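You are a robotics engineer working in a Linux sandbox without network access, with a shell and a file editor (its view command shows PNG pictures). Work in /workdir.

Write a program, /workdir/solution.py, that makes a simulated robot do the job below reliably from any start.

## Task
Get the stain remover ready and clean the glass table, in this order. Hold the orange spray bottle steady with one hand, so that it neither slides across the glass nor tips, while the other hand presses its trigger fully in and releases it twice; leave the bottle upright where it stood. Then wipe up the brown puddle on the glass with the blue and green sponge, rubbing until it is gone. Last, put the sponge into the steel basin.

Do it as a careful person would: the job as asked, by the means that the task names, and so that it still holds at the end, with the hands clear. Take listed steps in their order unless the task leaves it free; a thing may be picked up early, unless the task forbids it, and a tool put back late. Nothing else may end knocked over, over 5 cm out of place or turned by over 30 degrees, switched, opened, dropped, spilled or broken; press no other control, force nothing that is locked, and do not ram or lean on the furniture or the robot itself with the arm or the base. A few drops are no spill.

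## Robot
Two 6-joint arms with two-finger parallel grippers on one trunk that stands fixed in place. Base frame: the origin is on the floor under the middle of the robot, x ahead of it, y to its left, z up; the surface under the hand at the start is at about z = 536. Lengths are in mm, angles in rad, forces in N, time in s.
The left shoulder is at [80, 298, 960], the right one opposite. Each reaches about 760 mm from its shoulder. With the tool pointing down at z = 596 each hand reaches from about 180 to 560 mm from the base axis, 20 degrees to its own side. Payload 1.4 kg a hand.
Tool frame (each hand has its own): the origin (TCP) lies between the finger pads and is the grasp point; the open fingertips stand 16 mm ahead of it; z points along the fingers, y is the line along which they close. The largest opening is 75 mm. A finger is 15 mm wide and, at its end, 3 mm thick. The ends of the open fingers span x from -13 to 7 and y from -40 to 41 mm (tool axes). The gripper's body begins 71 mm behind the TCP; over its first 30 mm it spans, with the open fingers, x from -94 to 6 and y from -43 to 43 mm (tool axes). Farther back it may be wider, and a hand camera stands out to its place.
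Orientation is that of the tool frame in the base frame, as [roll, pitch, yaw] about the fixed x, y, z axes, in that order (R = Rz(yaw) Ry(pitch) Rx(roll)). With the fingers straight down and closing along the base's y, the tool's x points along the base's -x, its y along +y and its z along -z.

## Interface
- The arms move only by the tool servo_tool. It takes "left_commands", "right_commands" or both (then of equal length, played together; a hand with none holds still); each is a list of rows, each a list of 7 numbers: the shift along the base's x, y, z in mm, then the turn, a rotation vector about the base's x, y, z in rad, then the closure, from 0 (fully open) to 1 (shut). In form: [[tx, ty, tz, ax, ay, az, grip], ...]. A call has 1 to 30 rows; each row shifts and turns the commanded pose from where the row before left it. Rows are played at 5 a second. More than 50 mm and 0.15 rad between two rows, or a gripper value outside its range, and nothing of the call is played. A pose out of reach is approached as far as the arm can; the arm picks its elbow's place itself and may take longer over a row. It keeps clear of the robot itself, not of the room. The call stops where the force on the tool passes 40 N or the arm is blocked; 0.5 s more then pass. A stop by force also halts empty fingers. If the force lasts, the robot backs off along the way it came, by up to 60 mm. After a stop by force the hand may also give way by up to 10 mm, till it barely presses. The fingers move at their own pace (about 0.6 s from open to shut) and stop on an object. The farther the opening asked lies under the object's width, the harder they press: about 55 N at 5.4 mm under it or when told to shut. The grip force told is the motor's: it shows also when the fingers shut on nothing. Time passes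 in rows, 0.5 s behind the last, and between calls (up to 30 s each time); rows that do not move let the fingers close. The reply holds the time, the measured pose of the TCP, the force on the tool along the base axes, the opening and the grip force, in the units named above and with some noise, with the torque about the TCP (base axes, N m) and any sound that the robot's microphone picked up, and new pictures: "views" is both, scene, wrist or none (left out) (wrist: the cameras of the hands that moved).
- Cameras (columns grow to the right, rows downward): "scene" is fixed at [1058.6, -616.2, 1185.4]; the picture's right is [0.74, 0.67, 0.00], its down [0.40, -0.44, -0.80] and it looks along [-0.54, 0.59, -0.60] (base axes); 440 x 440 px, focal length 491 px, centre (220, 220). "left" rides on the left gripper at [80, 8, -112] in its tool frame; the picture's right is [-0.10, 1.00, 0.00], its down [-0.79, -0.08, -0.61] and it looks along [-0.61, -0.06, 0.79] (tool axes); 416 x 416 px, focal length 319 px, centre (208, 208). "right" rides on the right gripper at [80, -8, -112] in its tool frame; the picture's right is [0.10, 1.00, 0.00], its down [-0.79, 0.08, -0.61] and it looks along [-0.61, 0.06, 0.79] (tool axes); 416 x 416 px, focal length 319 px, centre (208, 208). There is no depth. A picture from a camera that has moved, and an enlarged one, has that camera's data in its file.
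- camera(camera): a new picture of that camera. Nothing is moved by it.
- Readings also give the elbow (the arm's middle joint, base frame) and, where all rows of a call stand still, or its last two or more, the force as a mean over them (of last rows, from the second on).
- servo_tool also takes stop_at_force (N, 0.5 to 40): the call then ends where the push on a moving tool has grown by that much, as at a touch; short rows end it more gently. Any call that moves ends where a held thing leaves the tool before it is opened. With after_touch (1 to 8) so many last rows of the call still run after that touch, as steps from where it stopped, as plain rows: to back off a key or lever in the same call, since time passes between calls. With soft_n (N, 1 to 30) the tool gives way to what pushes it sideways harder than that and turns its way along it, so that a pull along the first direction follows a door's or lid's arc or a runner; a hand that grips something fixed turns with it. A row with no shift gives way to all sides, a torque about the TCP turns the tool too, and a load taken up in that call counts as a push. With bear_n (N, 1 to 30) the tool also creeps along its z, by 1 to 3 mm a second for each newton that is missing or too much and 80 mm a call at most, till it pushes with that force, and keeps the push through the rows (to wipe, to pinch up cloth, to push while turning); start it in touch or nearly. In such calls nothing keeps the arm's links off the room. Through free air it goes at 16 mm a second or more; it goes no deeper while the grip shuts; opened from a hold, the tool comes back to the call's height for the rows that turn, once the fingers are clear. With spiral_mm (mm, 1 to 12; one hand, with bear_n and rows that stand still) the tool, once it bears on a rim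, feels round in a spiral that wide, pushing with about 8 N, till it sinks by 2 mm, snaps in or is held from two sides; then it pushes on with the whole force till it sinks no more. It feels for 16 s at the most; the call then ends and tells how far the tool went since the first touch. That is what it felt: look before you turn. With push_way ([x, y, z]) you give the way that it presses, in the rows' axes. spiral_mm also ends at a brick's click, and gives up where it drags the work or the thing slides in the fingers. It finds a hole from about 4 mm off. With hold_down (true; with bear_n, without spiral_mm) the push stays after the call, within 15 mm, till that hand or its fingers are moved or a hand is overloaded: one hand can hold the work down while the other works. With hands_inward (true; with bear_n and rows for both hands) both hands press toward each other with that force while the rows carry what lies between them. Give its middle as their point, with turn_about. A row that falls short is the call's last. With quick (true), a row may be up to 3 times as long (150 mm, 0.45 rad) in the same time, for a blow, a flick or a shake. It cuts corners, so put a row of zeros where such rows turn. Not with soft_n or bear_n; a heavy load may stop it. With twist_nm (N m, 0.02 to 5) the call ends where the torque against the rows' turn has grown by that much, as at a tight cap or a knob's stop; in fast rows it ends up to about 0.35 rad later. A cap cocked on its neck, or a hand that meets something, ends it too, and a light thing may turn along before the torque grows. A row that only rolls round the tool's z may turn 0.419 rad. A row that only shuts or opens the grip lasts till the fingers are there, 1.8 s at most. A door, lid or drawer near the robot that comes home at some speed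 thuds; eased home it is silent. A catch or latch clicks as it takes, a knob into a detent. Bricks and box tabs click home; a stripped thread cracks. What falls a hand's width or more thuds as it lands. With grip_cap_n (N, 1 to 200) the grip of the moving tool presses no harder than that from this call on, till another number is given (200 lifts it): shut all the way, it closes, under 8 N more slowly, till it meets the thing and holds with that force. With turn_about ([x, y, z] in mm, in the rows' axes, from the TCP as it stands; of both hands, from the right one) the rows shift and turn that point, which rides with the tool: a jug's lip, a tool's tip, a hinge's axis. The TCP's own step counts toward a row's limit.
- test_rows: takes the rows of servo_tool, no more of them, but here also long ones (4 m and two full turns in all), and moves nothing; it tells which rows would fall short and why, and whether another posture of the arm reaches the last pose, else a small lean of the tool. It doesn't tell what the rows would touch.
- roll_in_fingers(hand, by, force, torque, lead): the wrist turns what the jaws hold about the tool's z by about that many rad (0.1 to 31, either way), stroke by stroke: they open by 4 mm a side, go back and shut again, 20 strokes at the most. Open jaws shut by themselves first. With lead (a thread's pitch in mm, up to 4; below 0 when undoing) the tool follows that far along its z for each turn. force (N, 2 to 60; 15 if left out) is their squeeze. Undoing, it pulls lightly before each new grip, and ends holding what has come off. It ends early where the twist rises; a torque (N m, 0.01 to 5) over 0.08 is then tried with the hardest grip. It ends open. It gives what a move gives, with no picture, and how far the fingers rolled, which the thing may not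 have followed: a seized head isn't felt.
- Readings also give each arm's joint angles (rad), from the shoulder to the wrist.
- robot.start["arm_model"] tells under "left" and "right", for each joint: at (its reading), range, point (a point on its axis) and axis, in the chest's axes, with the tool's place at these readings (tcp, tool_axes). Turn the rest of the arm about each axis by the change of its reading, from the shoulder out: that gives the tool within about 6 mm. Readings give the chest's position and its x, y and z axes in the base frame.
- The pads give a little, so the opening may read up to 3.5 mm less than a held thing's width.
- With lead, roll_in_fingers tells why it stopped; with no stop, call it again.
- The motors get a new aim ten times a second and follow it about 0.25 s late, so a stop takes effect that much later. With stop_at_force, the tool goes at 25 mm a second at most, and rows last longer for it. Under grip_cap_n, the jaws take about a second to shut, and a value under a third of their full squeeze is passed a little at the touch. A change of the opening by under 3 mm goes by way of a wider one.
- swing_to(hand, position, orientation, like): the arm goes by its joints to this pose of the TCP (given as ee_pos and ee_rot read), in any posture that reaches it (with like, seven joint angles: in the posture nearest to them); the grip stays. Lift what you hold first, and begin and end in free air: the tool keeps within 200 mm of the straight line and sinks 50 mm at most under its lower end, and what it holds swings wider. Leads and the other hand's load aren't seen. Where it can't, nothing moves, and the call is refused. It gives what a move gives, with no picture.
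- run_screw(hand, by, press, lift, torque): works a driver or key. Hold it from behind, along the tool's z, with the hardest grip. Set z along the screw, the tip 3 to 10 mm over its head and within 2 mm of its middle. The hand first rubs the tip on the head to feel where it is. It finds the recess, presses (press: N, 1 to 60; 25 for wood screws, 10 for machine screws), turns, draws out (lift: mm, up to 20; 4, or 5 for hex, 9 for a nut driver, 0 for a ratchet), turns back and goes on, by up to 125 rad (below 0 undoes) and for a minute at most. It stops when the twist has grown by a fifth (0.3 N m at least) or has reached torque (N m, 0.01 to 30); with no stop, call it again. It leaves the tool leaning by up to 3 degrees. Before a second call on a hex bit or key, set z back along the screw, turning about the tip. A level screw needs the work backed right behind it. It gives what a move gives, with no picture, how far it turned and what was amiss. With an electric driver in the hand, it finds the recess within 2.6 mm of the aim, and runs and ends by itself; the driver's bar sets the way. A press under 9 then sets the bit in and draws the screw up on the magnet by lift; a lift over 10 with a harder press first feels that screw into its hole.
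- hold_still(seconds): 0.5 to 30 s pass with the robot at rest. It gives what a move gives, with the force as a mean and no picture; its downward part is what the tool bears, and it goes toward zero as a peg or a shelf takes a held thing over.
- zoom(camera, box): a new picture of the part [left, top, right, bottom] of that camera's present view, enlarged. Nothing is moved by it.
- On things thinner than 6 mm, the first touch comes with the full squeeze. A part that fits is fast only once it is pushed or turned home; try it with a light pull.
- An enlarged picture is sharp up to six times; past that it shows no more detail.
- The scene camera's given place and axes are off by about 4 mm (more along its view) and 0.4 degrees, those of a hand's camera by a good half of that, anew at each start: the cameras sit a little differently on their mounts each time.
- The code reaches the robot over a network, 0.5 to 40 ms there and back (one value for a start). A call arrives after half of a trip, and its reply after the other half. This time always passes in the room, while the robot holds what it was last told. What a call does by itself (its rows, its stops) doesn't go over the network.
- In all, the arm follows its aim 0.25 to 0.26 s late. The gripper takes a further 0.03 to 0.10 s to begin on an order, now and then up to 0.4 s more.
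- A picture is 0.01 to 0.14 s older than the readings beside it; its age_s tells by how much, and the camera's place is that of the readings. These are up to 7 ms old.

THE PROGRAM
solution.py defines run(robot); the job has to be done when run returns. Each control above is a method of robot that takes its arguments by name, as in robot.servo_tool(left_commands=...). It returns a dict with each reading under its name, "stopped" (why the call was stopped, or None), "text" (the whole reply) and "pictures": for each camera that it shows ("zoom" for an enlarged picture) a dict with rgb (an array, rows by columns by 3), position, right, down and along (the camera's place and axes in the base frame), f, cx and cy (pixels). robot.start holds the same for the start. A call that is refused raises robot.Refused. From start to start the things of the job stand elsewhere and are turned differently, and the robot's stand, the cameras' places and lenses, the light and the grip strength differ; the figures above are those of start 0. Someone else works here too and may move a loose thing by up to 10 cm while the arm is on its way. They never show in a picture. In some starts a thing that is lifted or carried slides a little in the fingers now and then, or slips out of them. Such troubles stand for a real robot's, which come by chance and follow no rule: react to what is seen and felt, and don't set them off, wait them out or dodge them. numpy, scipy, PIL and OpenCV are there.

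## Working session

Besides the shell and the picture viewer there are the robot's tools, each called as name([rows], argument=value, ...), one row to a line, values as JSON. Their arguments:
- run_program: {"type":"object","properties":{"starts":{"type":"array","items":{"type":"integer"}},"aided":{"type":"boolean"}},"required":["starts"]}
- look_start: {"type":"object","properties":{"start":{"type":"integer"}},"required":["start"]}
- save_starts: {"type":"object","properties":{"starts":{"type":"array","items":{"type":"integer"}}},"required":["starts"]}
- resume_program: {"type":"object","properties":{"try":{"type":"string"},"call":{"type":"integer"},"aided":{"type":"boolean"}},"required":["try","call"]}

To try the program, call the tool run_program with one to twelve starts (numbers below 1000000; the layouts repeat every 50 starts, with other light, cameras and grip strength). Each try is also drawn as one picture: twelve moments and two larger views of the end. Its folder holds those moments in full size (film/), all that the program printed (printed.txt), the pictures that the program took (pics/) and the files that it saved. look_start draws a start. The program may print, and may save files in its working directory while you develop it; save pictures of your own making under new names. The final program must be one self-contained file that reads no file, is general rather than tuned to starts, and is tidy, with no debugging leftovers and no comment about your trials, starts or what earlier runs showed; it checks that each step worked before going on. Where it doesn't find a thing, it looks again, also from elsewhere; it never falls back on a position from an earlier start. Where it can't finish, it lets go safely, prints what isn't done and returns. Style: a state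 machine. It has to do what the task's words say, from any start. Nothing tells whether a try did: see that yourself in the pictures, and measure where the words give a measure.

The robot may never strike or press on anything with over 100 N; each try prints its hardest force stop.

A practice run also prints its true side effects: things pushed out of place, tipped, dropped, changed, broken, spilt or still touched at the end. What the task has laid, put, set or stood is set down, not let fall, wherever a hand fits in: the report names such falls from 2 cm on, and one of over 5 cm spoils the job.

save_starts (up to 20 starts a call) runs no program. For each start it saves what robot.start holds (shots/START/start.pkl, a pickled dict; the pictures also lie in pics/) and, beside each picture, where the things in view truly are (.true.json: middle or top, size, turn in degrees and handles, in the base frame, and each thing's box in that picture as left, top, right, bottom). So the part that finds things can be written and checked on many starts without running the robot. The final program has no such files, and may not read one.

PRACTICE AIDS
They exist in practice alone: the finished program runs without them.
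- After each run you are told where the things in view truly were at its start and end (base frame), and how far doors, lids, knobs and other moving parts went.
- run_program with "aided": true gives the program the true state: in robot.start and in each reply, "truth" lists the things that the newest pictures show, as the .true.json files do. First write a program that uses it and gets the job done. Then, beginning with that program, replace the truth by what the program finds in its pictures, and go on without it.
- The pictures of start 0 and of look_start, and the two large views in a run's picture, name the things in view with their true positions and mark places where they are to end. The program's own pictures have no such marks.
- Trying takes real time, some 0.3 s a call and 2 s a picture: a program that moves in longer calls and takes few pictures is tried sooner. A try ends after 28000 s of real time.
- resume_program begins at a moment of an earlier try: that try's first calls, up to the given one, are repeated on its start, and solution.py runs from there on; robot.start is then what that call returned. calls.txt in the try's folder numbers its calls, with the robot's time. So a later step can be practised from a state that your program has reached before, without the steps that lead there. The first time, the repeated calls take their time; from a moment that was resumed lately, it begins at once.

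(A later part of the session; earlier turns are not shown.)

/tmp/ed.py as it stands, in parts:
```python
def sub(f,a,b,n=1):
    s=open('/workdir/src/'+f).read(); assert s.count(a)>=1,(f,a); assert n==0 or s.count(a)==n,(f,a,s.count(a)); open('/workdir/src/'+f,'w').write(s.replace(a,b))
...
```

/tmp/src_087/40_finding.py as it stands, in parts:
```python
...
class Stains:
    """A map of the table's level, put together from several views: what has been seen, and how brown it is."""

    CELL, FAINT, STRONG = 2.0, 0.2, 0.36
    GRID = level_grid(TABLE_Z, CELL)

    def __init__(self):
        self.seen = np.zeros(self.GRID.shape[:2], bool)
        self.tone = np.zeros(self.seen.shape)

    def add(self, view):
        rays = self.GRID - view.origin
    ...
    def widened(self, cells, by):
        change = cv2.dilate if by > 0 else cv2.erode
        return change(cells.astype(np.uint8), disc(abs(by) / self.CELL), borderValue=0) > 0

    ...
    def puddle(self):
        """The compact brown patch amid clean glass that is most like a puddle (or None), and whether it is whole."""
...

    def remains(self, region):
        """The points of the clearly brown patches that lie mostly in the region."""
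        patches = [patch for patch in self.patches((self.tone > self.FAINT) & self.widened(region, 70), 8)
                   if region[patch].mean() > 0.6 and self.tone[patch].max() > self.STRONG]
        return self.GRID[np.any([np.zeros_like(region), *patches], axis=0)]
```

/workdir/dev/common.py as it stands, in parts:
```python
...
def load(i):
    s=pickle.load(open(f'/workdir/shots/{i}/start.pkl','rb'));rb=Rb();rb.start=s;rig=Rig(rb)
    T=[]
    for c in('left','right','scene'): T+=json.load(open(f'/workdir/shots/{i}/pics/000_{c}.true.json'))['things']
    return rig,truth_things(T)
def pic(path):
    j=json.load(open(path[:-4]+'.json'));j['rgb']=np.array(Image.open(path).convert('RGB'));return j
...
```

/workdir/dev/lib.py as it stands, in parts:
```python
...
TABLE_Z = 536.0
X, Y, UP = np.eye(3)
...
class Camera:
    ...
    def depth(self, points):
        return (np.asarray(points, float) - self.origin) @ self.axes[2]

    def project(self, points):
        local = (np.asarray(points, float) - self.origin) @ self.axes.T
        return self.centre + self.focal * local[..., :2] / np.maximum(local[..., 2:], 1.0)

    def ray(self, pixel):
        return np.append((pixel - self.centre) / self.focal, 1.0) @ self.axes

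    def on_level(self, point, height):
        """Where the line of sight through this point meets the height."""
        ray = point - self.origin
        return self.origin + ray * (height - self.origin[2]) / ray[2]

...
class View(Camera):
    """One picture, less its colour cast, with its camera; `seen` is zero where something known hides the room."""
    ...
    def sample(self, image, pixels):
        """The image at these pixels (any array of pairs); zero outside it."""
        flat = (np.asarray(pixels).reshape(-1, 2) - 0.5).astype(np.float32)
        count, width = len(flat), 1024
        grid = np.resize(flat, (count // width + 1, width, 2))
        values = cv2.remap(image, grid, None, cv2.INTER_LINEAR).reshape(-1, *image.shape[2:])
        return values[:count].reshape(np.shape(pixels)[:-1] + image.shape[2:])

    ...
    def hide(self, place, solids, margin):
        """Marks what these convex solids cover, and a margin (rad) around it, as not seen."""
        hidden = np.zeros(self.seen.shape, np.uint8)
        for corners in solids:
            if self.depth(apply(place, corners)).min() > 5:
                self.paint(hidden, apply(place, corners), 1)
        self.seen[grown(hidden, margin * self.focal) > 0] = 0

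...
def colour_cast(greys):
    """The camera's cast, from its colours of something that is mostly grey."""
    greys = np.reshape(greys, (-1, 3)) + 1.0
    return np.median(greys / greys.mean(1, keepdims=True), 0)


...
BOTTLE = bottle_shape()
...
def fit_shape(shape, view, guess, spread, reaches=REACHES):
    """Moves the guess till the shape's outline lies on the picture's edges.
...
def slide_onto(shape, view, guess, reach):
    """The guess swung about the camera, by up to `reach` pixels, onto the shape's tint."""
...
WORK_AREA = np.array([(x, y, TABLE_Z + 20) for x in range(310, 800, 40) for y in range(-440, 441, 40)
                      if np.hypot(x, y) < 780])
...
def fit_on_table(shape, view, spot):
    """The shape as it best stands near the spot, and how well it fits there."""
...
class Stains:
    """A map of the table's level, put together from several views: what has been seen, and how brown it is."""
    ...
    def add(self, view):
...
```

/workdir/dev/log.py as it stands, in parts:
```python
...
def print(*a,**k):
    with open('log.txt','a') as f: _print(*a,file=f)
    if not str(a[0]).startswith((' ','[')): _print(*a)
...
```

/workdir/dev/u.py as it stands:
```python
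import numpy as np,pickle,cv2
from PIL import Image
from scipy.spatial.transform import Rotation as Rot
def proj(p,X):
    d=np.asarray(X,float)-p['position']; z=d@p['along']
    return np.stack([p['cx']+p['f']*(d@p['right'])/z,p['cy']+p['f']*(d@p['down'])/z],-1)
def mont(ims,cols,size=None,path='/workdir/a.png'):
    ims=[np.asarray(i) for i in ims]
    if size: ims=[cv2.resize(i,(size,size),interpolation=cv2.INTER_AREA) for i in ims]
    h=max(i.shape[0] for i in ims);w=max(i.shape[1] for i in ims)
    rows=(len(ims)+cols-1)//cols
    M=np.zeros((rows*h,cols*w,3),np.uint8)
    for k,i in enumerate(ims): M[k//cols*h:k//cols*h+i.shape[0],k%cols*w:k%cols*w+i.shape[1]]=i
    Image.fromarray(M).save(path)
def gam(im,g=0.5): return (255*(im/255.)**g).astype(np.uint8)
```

View /workdir/ends_a.png

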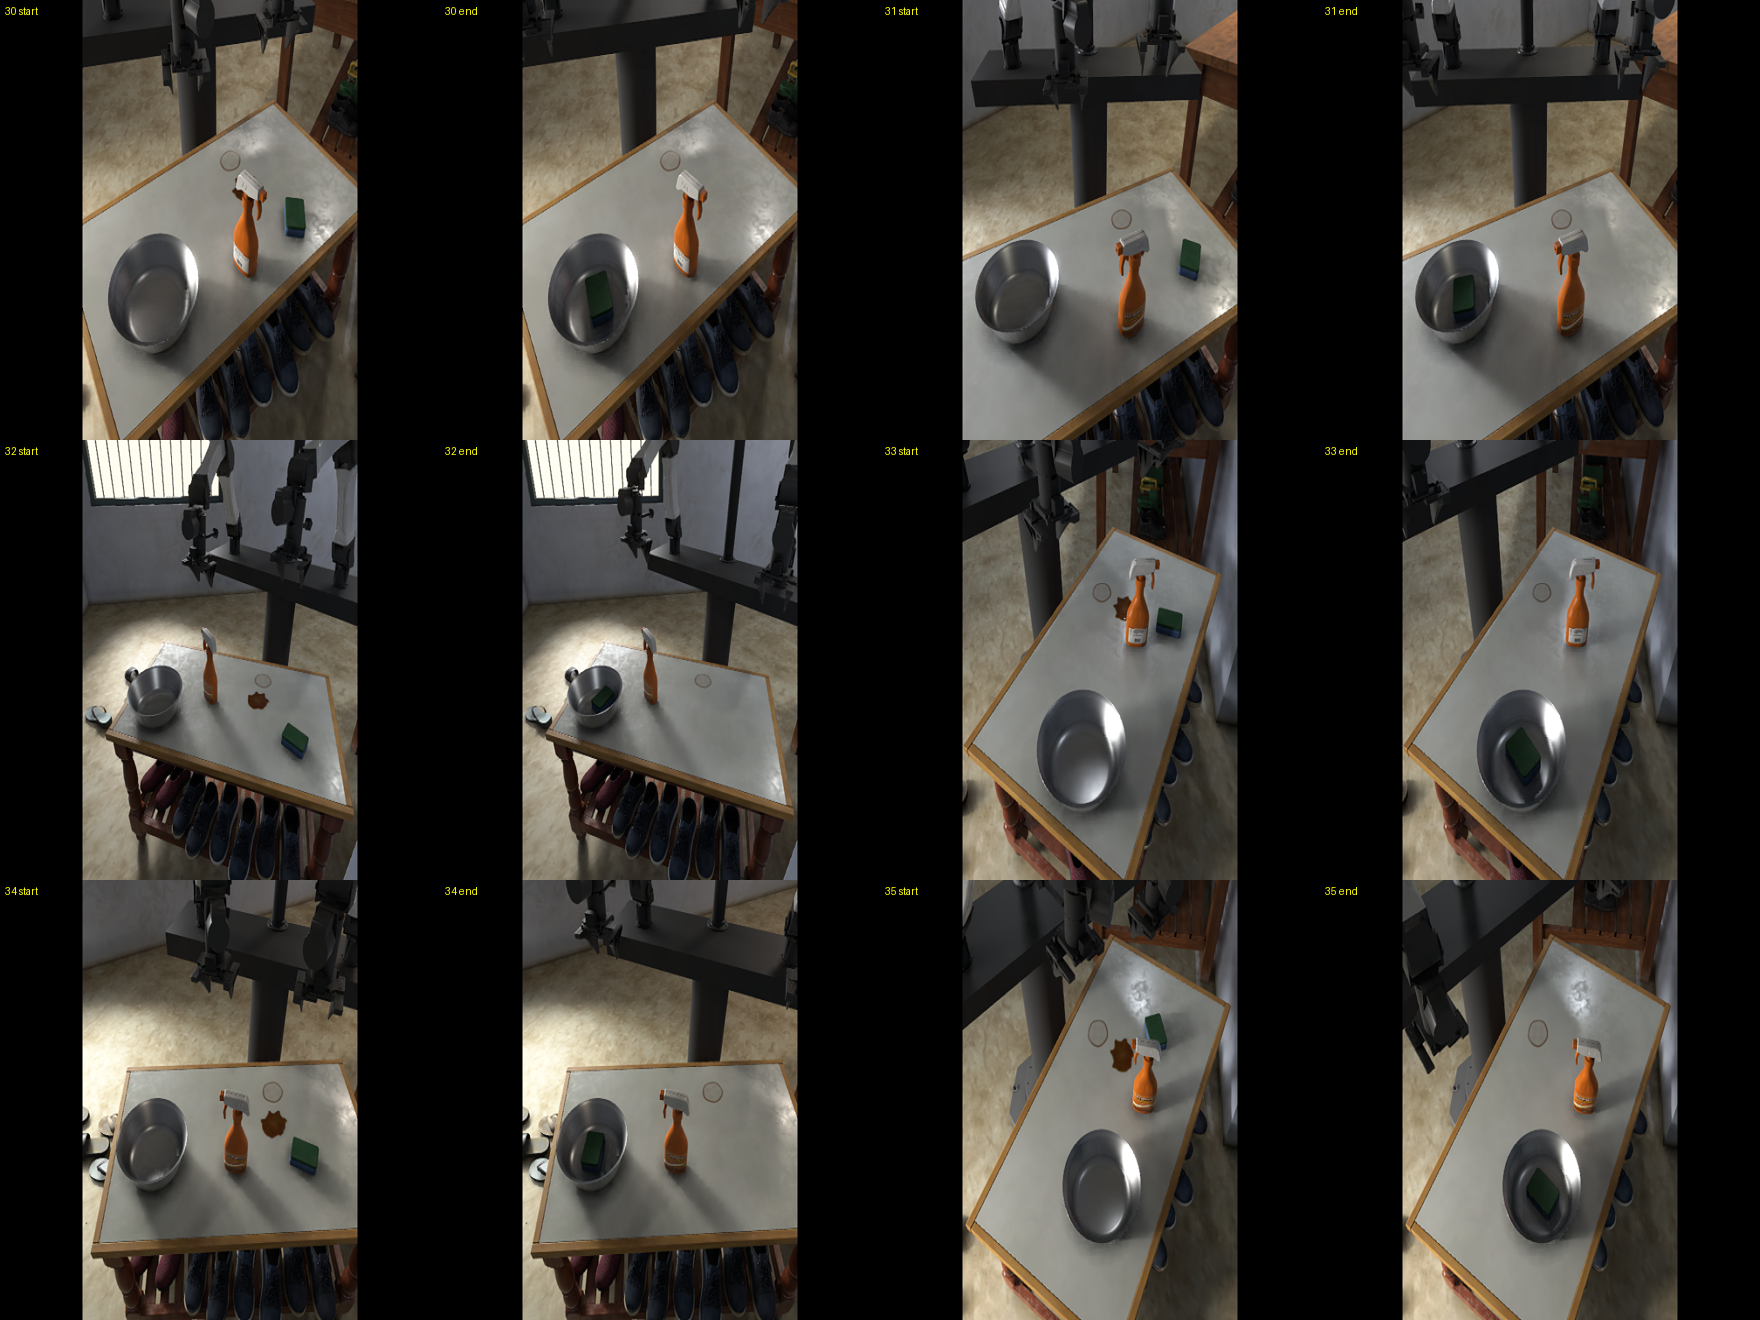

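View /workdir/ends_b.png

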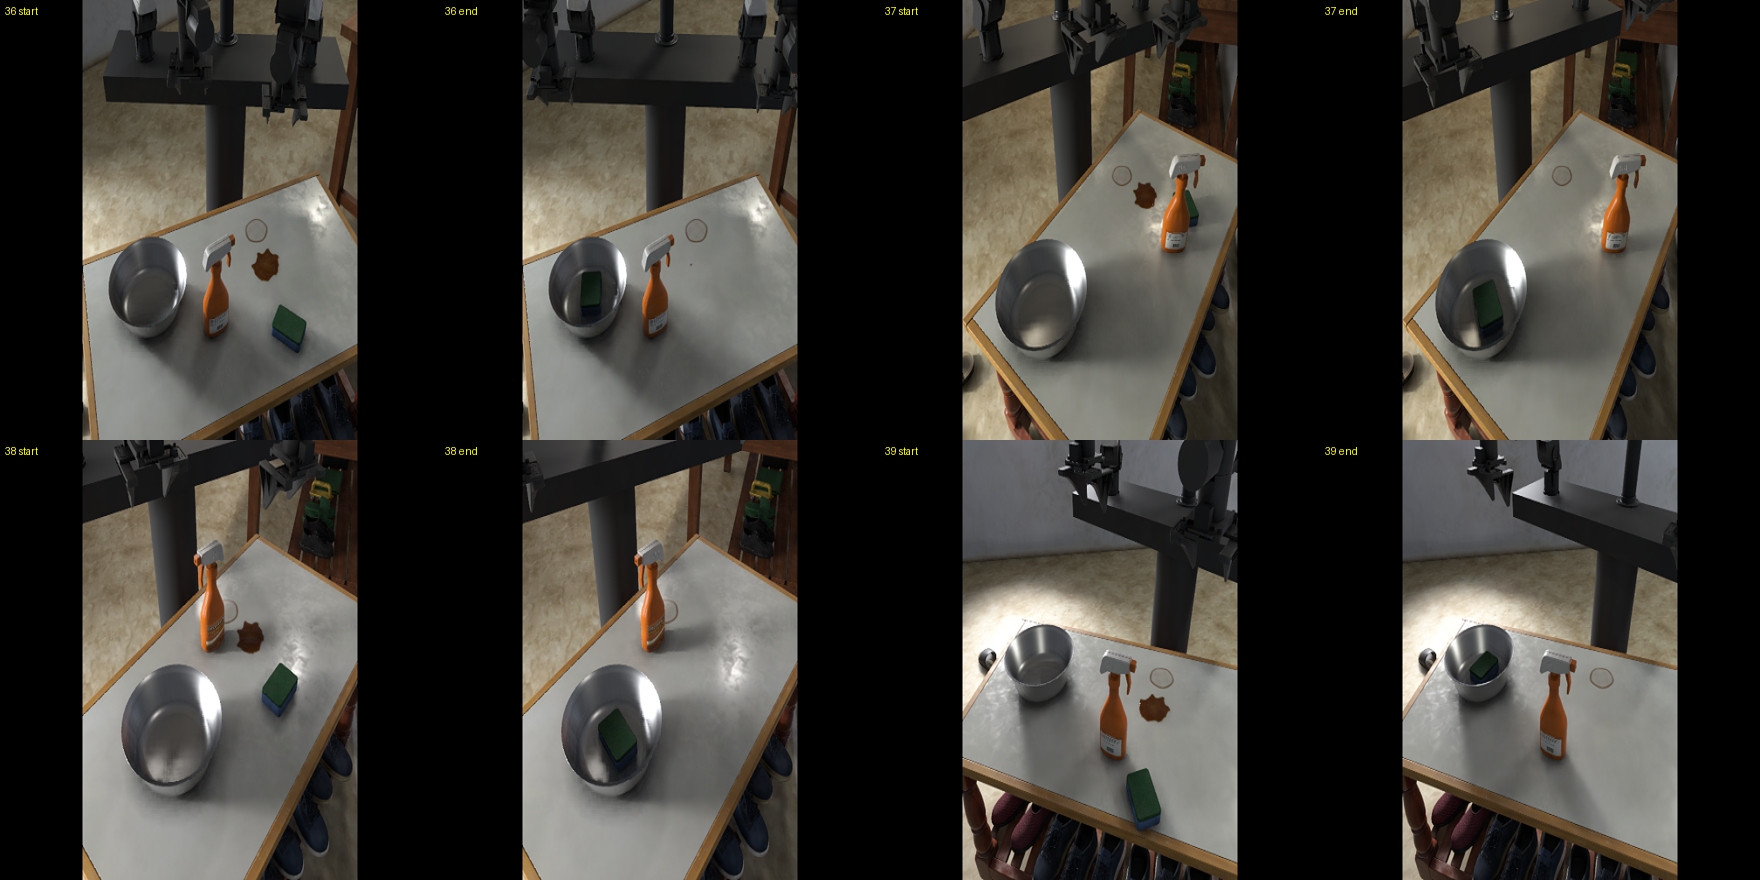

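```bash
cd /workdir; for s in 36 31 33; do ls runs/087_start$s/pics | grep png | tail -28 | tr '\n' ' '; echo; done
```

```text
125_zoom.png 126_zoom.png 150_scene.png 151_zoom.png 152_zoom.png 153_zoom.png 154_zoom.png 155_zoom.png 158_right.png 163_zoom.png 167_scene.png 168_zoom.png 169_zoom.png 170_zoom.png 171_zoom.png 172_zoom.png 173_right.png 176_right.png 179_right.png 181_right.png 183_right.png 190_scene.png 191_zoom.png 192_zoom.png 202_scene.png 203_zoom.png 204_zoom.png 205_zoom.png 
103_scene.png 106_right.png 114_scene.png 115_zoom.png 116_left.png 119_left.png 122_left.png 125_left.png 130_scene.png 131_zoom.png 132_zoom.png 156_scene.png 157_zoom.png 158_zoom.png 161_left.png 168_scene.png 169_zoom.png 170_right.png 173_right.png 175_right.png 177_right.png 184_scene.png 185_zoom.png 186_zoom.png 196_scene.png 197_zoom.png 198_zoom.png 199_zoom.png 
118_left.png 121_left.png 123_left.png 126_left.png 131_scene.png 132_zoom.png 133_zoom.png 134_zoom.png 135_zoom.png 136_zoom.png 137_zoom.png 161_scene.png 162_zoom.png 163_zoom.png 166_left.png 173_scene.png 174_zoom.png 175_right.png 178_right.png 180_right.png 182_right.png 189_scene.png 190_zoom.png 191_zoom.png 201_scene.png 202_zoom.png 203_zoom.png 204_zoom.png 
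```

```bash
cd /workdir; python3 - <<'EOF'
from PIL import Image,ImageDraw
L=[(30,'096_right'),(30,'152_right'),(31,'106_right'),(31,'161_left'),(33,'166_left'),(36,'155_zoom'),(36,'158_right'),(36,'163_zoom'),(36,'173_right'),(36,'150_scene'),(36,'190_scene'),(36,'202_scene')]
M=Image.new('RGB',(440*4,440*3))
for k,(s,n) in enumerate(L):
    im=Image.open(f'runs/087_start{s}/pics/{n}.png').convert('RGB').resize((440,440));ImageDraw.Draw(im).text((5,5),f'{s} {n}',fill=(255,255,0));M.paste(im,(k%4*440,k//4*440))
M.save('check.png')
EOF
```

```text
(no output)
```

View /workdir/check.png

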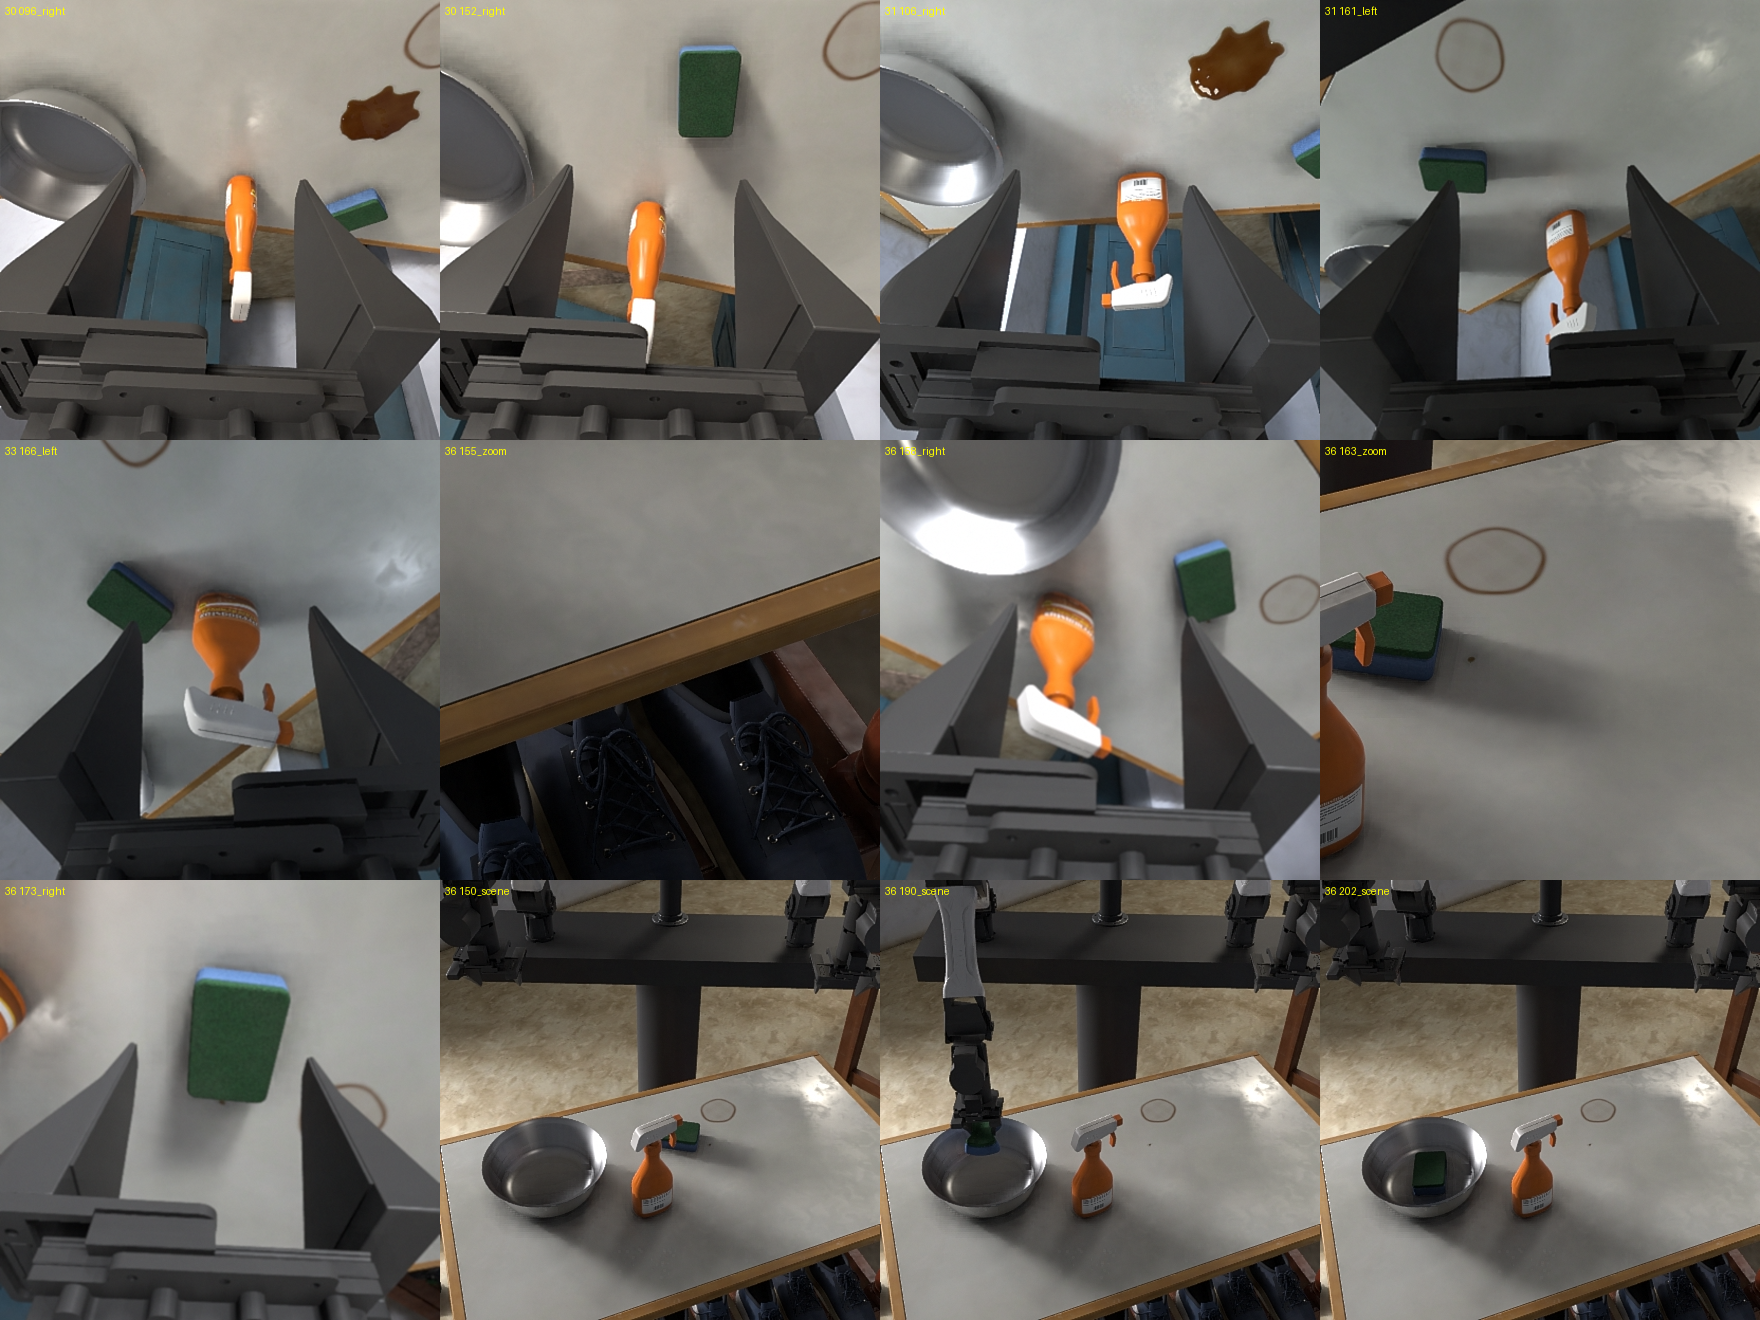

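```bash
cd /workdir; cat dev/common.py; cat runs/087_start36/pics/163_zoom.json; grep -n "zoom" runs/087_start36/calls.txt | cut -c1-200 | tail -22
```

```text
from lib import *
from u import *
import pickle,json,time
np.set_printoptions(suppress=True,precision=0,linewidth=200)
class Rb: pass
def fakezoom(p,pt,half):
    v=View(p);c=v.project(pt);r=half*v.focal/v.depth(pt);k=220/r
    M=np.array([[k,0,220-k*(c[0]-.5)-.5],[0,k,220-k*(c[1]-.5)-.5]]);q=dict(p);q['rgb']=cv2.warpAffine(p['rgb'],M,(440,440),flags=cv2.INTER_CUBIC)
    q['f']=p['f']*k;q['cx']=220+k*(p['cx']-c[0]);q['cy']=220+k*(p['cy']-c[1]);return q
def truth_things(T):
    T={t['name']:t for t in T};o={}
    if 'small spray bottle' in T:
        b=T['small spray bottle'];B=standing(*b['centre'][:2],np.radians(b['yaw']+180));o['bottle']=Thing(BOTTLE,shifted(B,-8.3*B[:3,0]))
    if 'sponge' in T:
        k=np.array(T['sponge']['corners']);e=max((k[1]-k[0],k[2]-k[1]),key=lambda e:np.linalg.norm(e[:2]));o['sponge']=Thing(SPONGES[0],standing(*T['sponge']['centre'][:2],np.arctan2(e[1],e[0])))
    if 'steel basin' in T: o['basin']=Thing(BASIN,standing(*T['steel basin']['centre'][:2],0))
    return o
def load(i):
    s=pickle.load(open(f'/workdir/shots/{i}/start.pkl','rb'));rb=Rb();rb.start=s;rig=Rig(rb)
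    T=[]
    for c in('left','right','scene'): T+=json.load(open(f'/workdir/shots/{i}/pics/000_{c}.true.json'))['things']
    return rig,truth_things(T)
def pic(path):
    j=json.load(open(path[:-4]+'.json'));j['rgb']=np.array(Image.open(path).convert('RGB'));return j
def draw(rgb,v,shape,places):
    im=gam(np.asarray(rgb),.75).copy()
    for P,c in zip(places,((0,255,255),(255,0,255),(255,255,0))):
        for u in v.project(apply(P,outline(shape,v,P,3)[0])): cv2.circle(im,tuple(np.floor(u).astype(int).tolist()),0,c,-1)
    return im
{"position": [1363.4, 13.2, 1495.1], "right": [-0.031, 0.9995, 0.0], "down": [0.6568, 0.0204, -0.7538], "along": [-0.7534, -0.0234, -0.6571], "f": 1740.5, "cx": 7.8, "cy": 90.4, "age_s": 0.025}21:21 26.3 s zoom
87:87 89.3 s zoom
89:89 89.9 s zoom
93:93 99.0 s zoom
107:107 112.0 s zoom
108:108 112.7 s zoom
128:128 170.3 s zoom
129:129 170.7 s zoom
130:130 171.2 s zoom
131:131 171.6 s zoom
132:132 172.1 s zoom
139:139 180.0 s zoom
143:143 200.7 s zoom
144:144 201.0 s zoom
145:145 201.3 s zoom
146:146 201.6 s zoom
147:147 201.8 s zoom
165:165 220.4 s zoom
166:166 221.1 s zoom
176:176 234.2 s zoom
177:177 234.8 s zoom
178:178 234.9 s zoom
```

```bash
cd /workdir/dev; cat ../src/[0-9]* > lib.py; cat > specks.py <<'EOF'
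from common import *
import glob,sys,os
from multiprocessing import Pool
def one(d):
    P=sorted(glob.glob(d+'/pics/*_zoom.png'));s=pic(d+'/pics/000_scene.png');cam=View(s)
    cast=colour_cast(cam.sample(cam.colour,cam.project(WORK_AREA)))
    v=View(pic(P[0]),cast,True);spot=v.on_level(v.origin+v.ray(np.array([220,220.])),TABLE_Z+150)-150*UP
    b,sc=fit_on_table(BOTTLE,v,spot)
    out=[];region=None
    for p in P:
        v=View(pic(p),cast,True);c=v.on_level(v.origin+v.ray(np.array([220,220.])),TABLE_Z)
        if abs(v.focal*170/v.depth(c)-220)<1.5:
            v.hide(b.place,BOTTLE.solids,6/v.depth(b.middle));st=Stains();st.add(v)
            out.append((p,c,st.tone.astype(np.float32),st.seen))
    return d,sc,out
if __name__=='__main__':
    D=[d for r in sys.argv[1:] for d in sorted(glob.glob(f'/workdir/runs/{r}_*'))]
    with Pool(os.cpu_count()) as p: R=p.map(one,D)
    pickle.dump(R,open('/tmp/specks.pkl','wb'))
EOF
nproc; time python3 specks.py 078 079 081 082 083 086 087
```

```text
2multiprocessing.pool.RemoteTraceback: 
"""
Traceback (most recent call last):
  File "/workdir/dev/specks.py", line 5, in one
    P=sorted(glob.glob(d+'/pics/*_zoom.png'));s=pic(d+'/pics/000_scene.png');cam=View(s)
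                                                ~~~^^^^^^^^^^^^^^^^^^^^^^^^^
  File "/workdir/dev/common.py", line 24, in pic
    j=json.load(open(path[:-4]+'.json'));j['rgb']=np.array(Image.open(path).convert('RGB'));return j
                ~~~~^^^^^^^^^^^^^^^^^^^
FileNotFoundError: [Errno 2] No such file or directory: '/workdir/runs/078_start824/pics/000_scene.json'
"""

The above exception was the direct cause of the following exception:

Traceback (most recent call last):
  File "/workdir/dev/specks.py", line 18, in <module>
    with Pool(os.cpu_count()) as p: R=p.map(one,D)
                                      ~~~~~^^^^^^^
FileNotFoundError: [Errno 2] No such file or directory: '/workdir/runs/078_start824/pics/000_scene.json'

real	0m23.535s
user	0m41.037s
sys	0m0.933s
```

```bash
cd /workdir/dev; ls ../runs/087_start36/pics | head -12; python3 - <<'EOF'
import re
s=open('specks.py').read()
s=s.replace("s=pic(d+'/pics/000_scene.png');cam=View(s)\n    cast=colour_cast(cam.sample(cam.colour,cam.project(WORK_AREA)))","s=pic(P[0]);s['rgb']=np.array(Image.open(d+'/pics/000_scene.png').convert('RGB'));s.update(f=491,cx=220,cy=220);cam=View(s)\n    cast=colour_cast(cam.sample(cam.colour,cam.project(WORK_AREA)))")
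open('specks.py','w').write(s)
EOF
time python3 specks.py 078 079 081 082 083 086 087
cat > specks2.py <<'EOF'
from common import *
R=pickle.load(open('/tmp/specks.pkl','rb'))
for d,sc,out in R:
    if len(out)<2: print(d[14:],'only',len(out));continue
    st=Stains();st.tone,st.seen=out[0][2].astype(float),out[0][3];patch,whole=st.puddle()
    if patch is None: print(d[14:],'no patch');continue
    region=st.widened(patch,14);row=''
    for p,c,t,seen in out[1:]:
        k=np.where(region,t,-1).argmax()
        bg=cv2.medianBlur(np.clip(t*200+100,0,255).astype(np.uint8),15)/200-.5
        row+=f' | {p[-12:-9]} max {t[region].max():.2f} local {(t-bg)[region].max():.2f} n>.2 {(t[region]>.2).sum()} at {Stains.GRID.reshape(-1,3)[k][:2]-Stains.GRID[patch].mean(0)[:2]}'
    print(d[14:],f'{np.median(st.tone[patch]):.2f}',row)
EOF
python3 specks2.py
```

```text
000_left.json
000_left.png
000_right.json
000_right.png
000_scene.json
000_scene.png
008_scene.json
008_scene.png
009_zoom.json
009_zoom.png
010_scene.json
010_scene.pngmultiprocessing.pool.RemoteTraceback: 
"""
Traceback (most recent call last):
  File "/workdir/dev/specks.py", line 5, in one
    P=sorted(glob.glob(d+'/pics/*_zoom.png'));s=pic(P[0]);s['rgb']=np.array(Image.open(d+'/pics/000_scene.png').convert('RGB'));s.update(f=491,cx=220,cy=220);cam=View(s)
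                                                    ~^^^
IndexError: list index out of range
"""

The above exception was the direct cause of the following exception:

Traceback (most recent call last):
  File "/workdir/dev/specks.py", line 18, in <module>
    with Pool(os.cpu_count()) as p: R=p.map(one,D)
                                      ~~~~~^^^^^^^
IndexError: list index out of range

real	0m34.576s
user	0m58.722s
sys	0m1.580s
Traceback (most recent call last):
  File "/workdir/dev/specks2.py", line 2, in <module>
    R=pickle.load(open('/tmp/specks.pkl','rb'))
                  ~~~~^^^^^^^^^^^^^^^^^^^^^^^^
FileNotFoundError: [Errno 2] No such file or directory: '/tmp/specks.pkl'
```

```bash
cd /workdir/dev; ls ../runs/078_start824 | head; python3 - <<'EOF'
s=open('specks.py').read()
i=s.index("s=pic(P[0]);");j=s.index("cam=View(s)")
s=s[:i]+"s=pic(d+'/pics/000_scene.png');"+s[j:]
s=s.replace("_*'))]","_*')) if os.path.exists(d+'/pics/000_scene.json')]")
open('specks.py','w').write(s)
EOF
time python3 specks.py 078 079 081 082 083 086 087; python3 specks2.py
```

```text
calls.txt
film.png
log.txt
moves.txt
printed.txt
see_018.pkl
see_023.pkl
see_026.pkl
see_030.pkl
see_034.pkl
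081_start1002 0.98  | 154 max 0.01 local 0.01 n>.2 0 at [-21.  -8.]
081_start1004 0.88  | 147 max 0.02 local 0.02 n>.2 0 at [-47.   7.]
081_start1010 no patch
081_start1014 1.15  | 169 max 0.02 local 0.02 n>.2 0 at [ 33. -60.]
081_start1016 1.27  | 159 max 0.02 local 0.02 n>.2 0 at [ 49. -31.]
081_start1017 1.24  | 173 max 0.03 local 0.01 n>.2 0 at [47. 29.]
081_start1021 0.81  | 150 max 0.02 local 0.02 n>.2 0 at [ -9. -22.]
081_start1026 1.07  | 149 max 0.04 local 0.02 n>.2 0 at [ -9. -21.]
081_start902 0.93  | 143 max 0.01 local 0.01 n>.2 0 at [-12. -22.]
081_start909 only 1
081_start923 1.03  | 154 max 0.03 local 0.02 n>.2 0 at [ 39. -45.]
081_start928 0.90  | 174 max 0.02 local 0.01 n>.2 0 at [ 59. -20.]
082_start1000 0.78  | 155 max 0.04 local 0.02 n>.2 0 at [ 62. -15.]
082_start1001 0.80  | 142 max 0.03 local 0.02 n>.2 0 at [-10. -22.]
082_start1003 1.16  | 150 max 0.01 local 0.01 n>.2 0 at [-59.   7.]
082_start1005 1.22  | 143 max 0.02 local 0.02 n>.2 0 at [ 8. 47.]
082_start1006 1.04  | 155 max 0.02 local 0.02 n>.2 0 at [-31. -13.]
082_start1007 1.02  | 158 max 0.02 local 0.02 n>.2 0 at [-14. -25.]
082_start1008 only 1
082_start1011 1.23  | 140 max 0.02 local 0.02 n>.2 0 at [ 20. -58.]
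082_start1012 1.12  | 145 max 0.02 local 0.02 n>.2 0 at [ -9. -22.]
082_start1013 0.95  | 154 max 0.02 local 0.02 n>.2 0 at [-11. -22.]
082_start1015 1.18  | 151 max 0.01 local 0.01 n>.2 0 at [-64.  10.]
082_start923 1.03  | 146 max 0.02 local 0.01 n>.2 0 at [ 53. -19.]
083_start1002 0.98  | 155 max 0.01 local 0.01 n>.2 0 at [ 17. -52.]
083_start1006 1.04  | 166 max 0.03 local 0.03 n>.2 0 at [-31. -11.]
083_start1008 1.13  | 148 max 0.01 local 0.01 n>.2 0 at [ 7. 50.]
083_start1018 0.91  | 166 max 0.02 local 0.02 n>.2 0 at [59. -6.]
083_start1019 1.38  | 142 max 0.01 local 0.01 n>.2 0 at [-63.  11.]
083_start1020 only 1
083_start1022 1.21  | 181 max 0.03 local 0.02 n>.2 0 at [ 41. -42.]
083_start1024 1.31  | 146 max 0.01 local 0.01 n>.2 0 at [16. 51.]
083_start1025 1.06  | 139 max 0.01 local 0.01 n>.2 0 at [ 15. -50.]
083_start1027 1.24  | 173 max 0.02 local 0.01 n>.2 0 at [  8. -65.]
083_start1029 0.87  | 149 max 0.02 local 0.01 n>.2 0 at [ 9. 49.]
083_start928 0.90  | 162 max 0.02 local 0.01 n>.2 0 at [ 59. -16.]
086_start1018 0.91  | 163 max 0.02 local 0.02 n>.2 0 at [ 19. -60.]
086_start1054 0.84  | 162 max 0.02 local 0.02 n>.2 0 at [ -7. -23.]
086_start1059 1.40  | 152 max 0.02 local 0.02 n>.2 0 at [ 45. -32.]
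086_start1060 no patch
086_start1068 1.12  | 171 max 0.03 local 0.02 n>.2 0 at [ -8. -23.]
086_start1070 0.91  | 161 max 0.02 local 0.02 n>.2 0 at [ -8. -20.]
086_start1071 1.03  | 157 max 0.03 local 0.02 n>.2 0 at [-22.  -7.]
086_start1074 1.19  | 157 max 0.02 local 0.02 n>.2 0 at [-26.  -6.]
086_start1077 1.17  | 153 max 0.02 local 0.01 n>.2 0 at [39. 41.]
086_start524 0.95  | 166 max 0.01 local 0.01 n>.2 0 at [ 2. 56.]
086_start724 0.81  | 358 max 0.01 local 0.01 n>.2 0 at [10. 49.]
086_start729 1.60  | 151 max 0.02 local 0.02 n>.2 0 at [-11. -19.]
087_start30 only 1
087_start31 only 1
087_start32 0.90  | 148 max 0.01 local 0.01 n>.2 0 at [42. 34.]
087_start33 0.97  | 163 max 0.03 local 0.02 n>.2 0 at [-43.   2.]
087_start34 1.18  | 155 max 0.02 local 0.02 n>.2 0 at [-11. -22.]
087_start35 1.32  | 145 max 0.04 local 0.02 n>.2 0 at [ 19. -53.]
087_start36 1.07  | 163 max 0.30 local 0.30 n>.2 3 at [ -0. -54.]
087_start37 1.00  | 170 max 0.04 local 0.01 n>.2 0 at [ 55. -25.]
087_start38 0.81  | 300 max 0.02 local 0.02 n>.2 0 at [-59.   5.]
087_start39 0.95  | 147 max 0.02 local 0.02 n>.2 0 at [ 58. -16.]
real	0m38.288s
user	1m7.716s
sys	0m0.963s
```

```bash
cd /workdir; PYTHONPATH=/tmp python3 - <<'EOF'
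from ed import sub, between
s=open('/workdir/src/40_finding.py').read()
i=s.index('    def remains(self, region):')
s=s[:i]+'''    def remains(self, region):
        """The points of the clearly brown patches, and of the specks amid clean glass, that are mostly in the region."""
        def is_brown(patch):
            return self.tone[patch].max() > self.STRONG

        def is_speck(patch):
            around = self.widened(patch, 10) & ~self.widened(patch, 4)
            stands_out = self.tone[patch].max() > self.tone[around].max() + self.TRACE
            return stands_out and self.seen[around].all() and patch.sum() * self.CELL ** 2 < 160

        tone = self.tone * self.widened(region, 70)
        patches = [*filter(is_brown, self.patches(tone > self.FAINT, 8)),
                   *filter(is_speck, self.patches(tone > self.TRACE, 8))]
        patches = [patch for patch in patches if region[patch].mean() > 0.6]
        return self.GRID[np.any([np.zeros_like(region), *patches], axis=0)]


'''
s=s.replace('CELL, FAINT, STRONG = 2.0, 0.2, 0.36','CELL, TRACE, FAINT, STRONG = 2.0, 0.1, 0.2, 0.36')
open('/workdir/src/40_finding.py','w').write(s)
EOF
awk 'length>120' src/*; cd dev; cat ../src/[0-9]* > lib.py; cat > specks3.py <<'EOF'
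from common import *
import glob,os,sys
from multiprocessing import Pool
R={d:o for d,_,o in pickle.load(open('/tmp/specks.pkl','rb'))}
def one(d):
    out=R[d]
    if not out: return d,'none'
    P=sorted(glob.glob(d+'/pics/*_zoom.png'));s=pic(d+'/pics/000_scene.png');cam=View(s)
    cast=colour_cast(cam.sample(cam.colour,cam.project(WORK_AREA)))
    v=View(pic(P[0]),cast,True);spot=v.on_level(v.origin+v.ray(np.array([220,220.])),TABLE_Z+150)-150*UP
    b,sc=fit_on_table(BOTTLE,v,spot)
    p,c,t,seen=out[-1];region=np.linalg.norm(Stains.GRID-c,axis=2)<75
    st=Stains();st.tone,st.seen=t.astype(float),seen;row=f'zoom {len(st.remains(region))}'
    H=[h for h in sorted(glob.glob(d+'/pics/*_left.png')+glob.glob(d+'/pics/*_right.png')) if os.path.basename(h)>os.path.basename(p)][:3]
    for h in H:
        q=pic(h);v=View(q,colour_cast(q['rgb'][-70:-5,60:-60]));v.seen[300:]=0
        fits=[fit_shape(BOTTLE,v,g,np.array([12,12,12,.06,.06,.08])) for g in(b.place,slide_onto(BOTTLE,v,b.place,70))]
        pl,f=max(fits,key=last)
        if f>.55: v.place=b.place@np.linalg.inv(pl)@v.place
        v.hide(b.place,BOTTLE.solids,6/max(v.depth(b.middle),100))
        st=Stains();st.add(v);n=len(st.remains(region));st.TRACE=9;n0=len(st.remains(region))
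        row+=f' | {os.path.basename(h)[:-4]} seen{st.seen[region].mean():.1f} {n0}->{n}'+(' !!' if n!=n0 else '')
    return d,row
if __name__=='__main__':
    with Pool(2) as p:
        for d,r in p.map(one,list(R)): print(d[14:],r)
EOF
time python3 specks3.py
```

```text
        """The points of the clearly brown patches, and of the specks amid clean glass, that are mostly in the region."""
081_start1002 zoom 0 | 157_left seen0.9 0->0 | 166_right seen1.0 0->0 | 169_right seen1.0 0->0
081_start1004 zoom 0 | 150_right seen0.7 0->0 | 159_right seen1.0 0->0 | 162_right seen1.0 0->0
081_start1010 zoom 0 | 156_left seen1.0 0->0 | 165_right seen1.0 0->0 | 168_right seen1.0 0->0
081_start1014 zoom 0 | 172_right seen0.9 0->0 | 179_right seen1.0 0->0 | 188_right seen0.7 0->0
081_start1016 zoom 0 | 163_left seen0.9 0->0 | 175_right seen1.0 0->0 | 178_right seen0.8 0->0
081_start1017 zoom 0 | 176_right seen1.0 0->0 | 183_right seen1.0 0->0 | 194_right seen1.0 0->0
081_start1021 zoom 0 | 156_right seen0.4 0->0 | 159_right seen0.0 0->0 | 162_right seen0.0 0->0
081_start1026 zoom 0 | 152_right seen1.0 0->0 | 162_right seen1.0 0->0 | 165_right seen1.0 0->0
081_start902 zoom 0 | 150_right seen1.0 0->0 | 153_right seen1.0 0->0 | 155_right seen0.8 0->0
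081_start909 zoom 0 | 158_right seen1.0 0->0 | 167_right seen1.0 0->0 | 170_right seen0.9 0->0
081_start923 zoom 0 | 163_right seen1.0 0->0 | 187_right seen1.0 0->0 | 205_left seen1.0 0->0
081_start928 zoom 0 | 181_right seen0.4 0->0 | 184_right seen0.1 0->0 | 186_right seen0.0 0->0
082_start1000 zoom 0 | 158_left seen1.0 0->0 | 167_right seen0.9 0->0 | 170_right seen0.5 0->0
082_start1001 zoom 0 | 148_right seen0.0 0->0 | 151_right seen0.0 0->0 | 153_right seen0.0 0->0
082_start1003 zoom 0 | 156_right seen1.0 0->0 | 159_right seen0.8 0->0 | 161_right seen0.7 0->0
082_start1005 zoom 0 | 149_right seen1.0 0->0 | 152_right seen0.5 0->0 | 154_right seen0.3 0->0
082_start1006 zoom 0 | 158_right seen1.0 0->0 | 169_right seen0.7 0->0 | 172_right seen0.2 0->0
082_start1007 zoom 0 | 161_left seen0.8 0->0 | 170_right seen0.6 0->0 | 173_right seen0.3 0->0
082_start1008 zoom 1722
082_start1011 zoom 0 | 146_right seen1.0 0->0 | 149_right seen0.9 0->0 | 151_right seen0.7 0->0
082_start1012 zoom 0 | 151_right seen0.1 0->0 | 154_right seen0.0 0->0 | 156_right seen0.0 0->0
082_start1013 zoom 0 | 160_right seen0.9 0->0 | 163_right seen0.3 0->0 | 166_right seen0.1 0->0
082_start1015 zoom 0 | 154_left seen1.0 0->0 | 164_right seen1.0 0->0 | 167_right seen1.0 0->0
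082_start923 zoom 0 | 152_right seen1.0 0->0 | 155_right seen0.8 36->36 | 157_right seen0.4 0->0
083_start1002 zoom 0 | 158_left seen0.9 0->0 | 167_right seen1.0 0->0 | 170_right seen1.0 0->0
083_start1006 zoom 0 | 170_right seen1.0 0->0 | 181_right seen0.7 0->0 | 184_right seen0.3 0->0
083_start1008 zoom 0 | 154_right seen1.0 0->0 | 157_right seen0.7 0->0 | 160_right seen0.7 0->0
083_start1018 zoom 0 | 172_right seen1.0 0->0 | 175_right seen1.0 0->0 | 179_right seen1.0 0->0
083_start1019 zoom 0 | 145_left seen1.0 0->0 | 154_right seen1.0 0->0 | 157_right seen1.0 0->0
083_start1020 zoom 0 | 157_left seen1.0 0->0 | 166_right seen1.0 0->0 | 169_right seen1.0 0->0
083_start1022 zoom 0 | 184_left seen1.0 0->0 | 193_right seen1.0 0->0 | 196_right seen1.0 0->0
083_start1024 zoom 0 | 152_right seen0.8 0->0 | 155_right seen0.4 0->0 | 157_right seen0.2 0->0
083_start1025 zoom 0 | 145_right seen0.6 0->0 | 148_right seen0.3 0->0 | 151_right seen0.2 0->0
083_start1027 zoom 0 | 179_right seen1.0 0->0 | 182_right seen1.0 0->0 | 184_right seen1.0 0->0
083_start1029 zoom 0 | 155_right seen1.0 0->0 | 158_right seen0.7 0->0 | 160_right seen0.6 0->0
083_start928 zoom 0 | 168_right seen0.7 0->0 | 171_right seen0.5 0->0 | 174_right seen0.4 0->0
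086_start1018 zoom 0 | 169_right seen1.0 0->0 | 172_right seen1.0 0->0 | 174_right seen1.0 0->0
086_start1054 zoom 0 | 165_left seen0.9 0->0 | 174_right seen1.0 0->0 | 177_right seen1.0 0->0
086_start1059 zoom 0 | 158_right seen1.0 0->0 | 161_right seen0.8 0->0 | 163_right seen0.7 0->0
086_start1060 zoom 0 | 172_left seen1.0 0->0 | 179_right seen1.0 0->0 | 188_right seen1.0 0->0
086_start1068 zoom 0 | 174_left seen1.0 0->0 | 183_right seen0.6 0->0 | 186_right seen0.4 0->0
086_start1070 zoom 0 | 167_right seen0.6 0->0 | 170_right seen0.3 0->0 | 172_right seen0.2 0->0
086_start1071 zoom 0 | 160_left seen0.7 0->0 | 170_right seen0.7 0->0 | 173_right seen0.1 0->0
086_start1074 zoom 0 | 160_left seen1.0 0->0 | 171_right seen0.4 0->0 | 174_right seen0.0 0->0
086_start1077 zoom 0 | 156_left seen1.0 0->0 | 165_right seen1.0 0->0 | 168_right seen1.0 0->0
086_start524 zoom 0 | 169_left seen0.8 0->0 | 179_right seen1.0 0->0 | 182_right seen0.5 0->0
086_start724 zoom 0 | 361_left seen1.0 0->0 | 370_right seen0.8 0->0 | 373_right seen0.3 0->0
086_start729 zoom 0 | 157_right seen0.7 0->0 | 160_right seen0.3 0->0 | 163_right seen0.2 0->0
087_start30 zoom 0 | 152_right seen1.0 0->0 | 161_right seen1.0 0->0 | 164_right seen0.8 0->0
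087_start31 zoom 0 | 161_left seen1.0 0->0 | 170_right seen1.0 0->0 | 173_right seen1.0 0->0
087_start32 zoom 0 | 154_right seen1.0 0->0 | 157_right seen0.9 0->0 | 159_right seen0.8 0->0
087_start33 zoom 0 | 166_left seen1.0 0->0 | 175_right seen0.7 0->0 | 178_right seen0.4 0->0
087_start34 zoom 0 | 166_right seen1.0 0->0 | 169_right seen0.8 0->0 | 171_right seen0.5 0->0
087_start35 zoom 0 | 148_left seen1.0 0->0 | 161_right seen1.0 0->0 | 164_right seen0.9 0->0
087_start36 zoom 8 | 173_right seen1.0 0->4 !! | 176_right seen1.0 0->0 | 179_right seen1.0 0->0
087_start37 zoom 0 | 176_right seen1.0 0->0 | 179_right seen0.9 0->0 | 181_right seen0.6 0->0
087_start38 zoom 0 | 303_left seen1.0 0->0 | 312_right seen0.9 0->0 | 315_right seen0.9 0->0
087_start39 zoom 0 | 156_right seen0.7 0->0 | 159_right seen0.8 0->0 | 161_right seen0.6 0->0
real	0m42.177s
user	1m11.664s
sys	0m2.504s
```

```bash
cd /workdir; PYTHONPATH=/tmp python3 - <<'EOF'
from ed import sub
sub('40_finding.py','The points of the clearly brown patches, and of the specks amid clean glass, that are mostly in the region.','The points of the clearly brown patches and the specks amid clean glass that lie mostly in the region.')
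EOF
awk 'length>120' src/*; ls runs/087_start38/pics | grep -E "(left|right).png" | tr '\n' ' '; python3 - <<'EOF'
from PIL import Image,ImageDraw
import glob
L=sorted(glob.glob('runs/087_start38/pics/*_left.png')+glob.glob('runs/087_start38/pics/*_right.png'))[2:32]
M=Image.new('RGB',(300*6,300*5))
for k,n in enumerate(L):
    im=Image.open(n).convert('RGB').resize((300,300));ImageDraw.Draw(im).text((5,5),n[-14:],fill=(255,255,0));M.paste(im,(k%6*300,k//6*300))
M.save('check.png')
EOF
```

```text
000_left.png 000_right.png 019_left.png 025_right.png 028_right.png 032_right.png 035_right.png 039_right.png 043_left.png 049_left.png 054_left.png 058_left.png 060_left.png 067_left.png 104_right.png 114_left.png 118_left.png 122_left.png 126_left.png 128_left.png 133_right.png 138_right.png 143_right.png 147_right.png 179_left.png 184_right.png 187_right.png 190_right.png 196_right.png 200_left.png 206_left.png 211_left.png 214_left.png 217_left.png 221_left.png 226_left.png 230_left.png 234_left.png 260_left.png 263_left.png 266_left.png 268_left.png 303_left.png 312_right.png 315_right.png 317_right.png 319_right.png 
```

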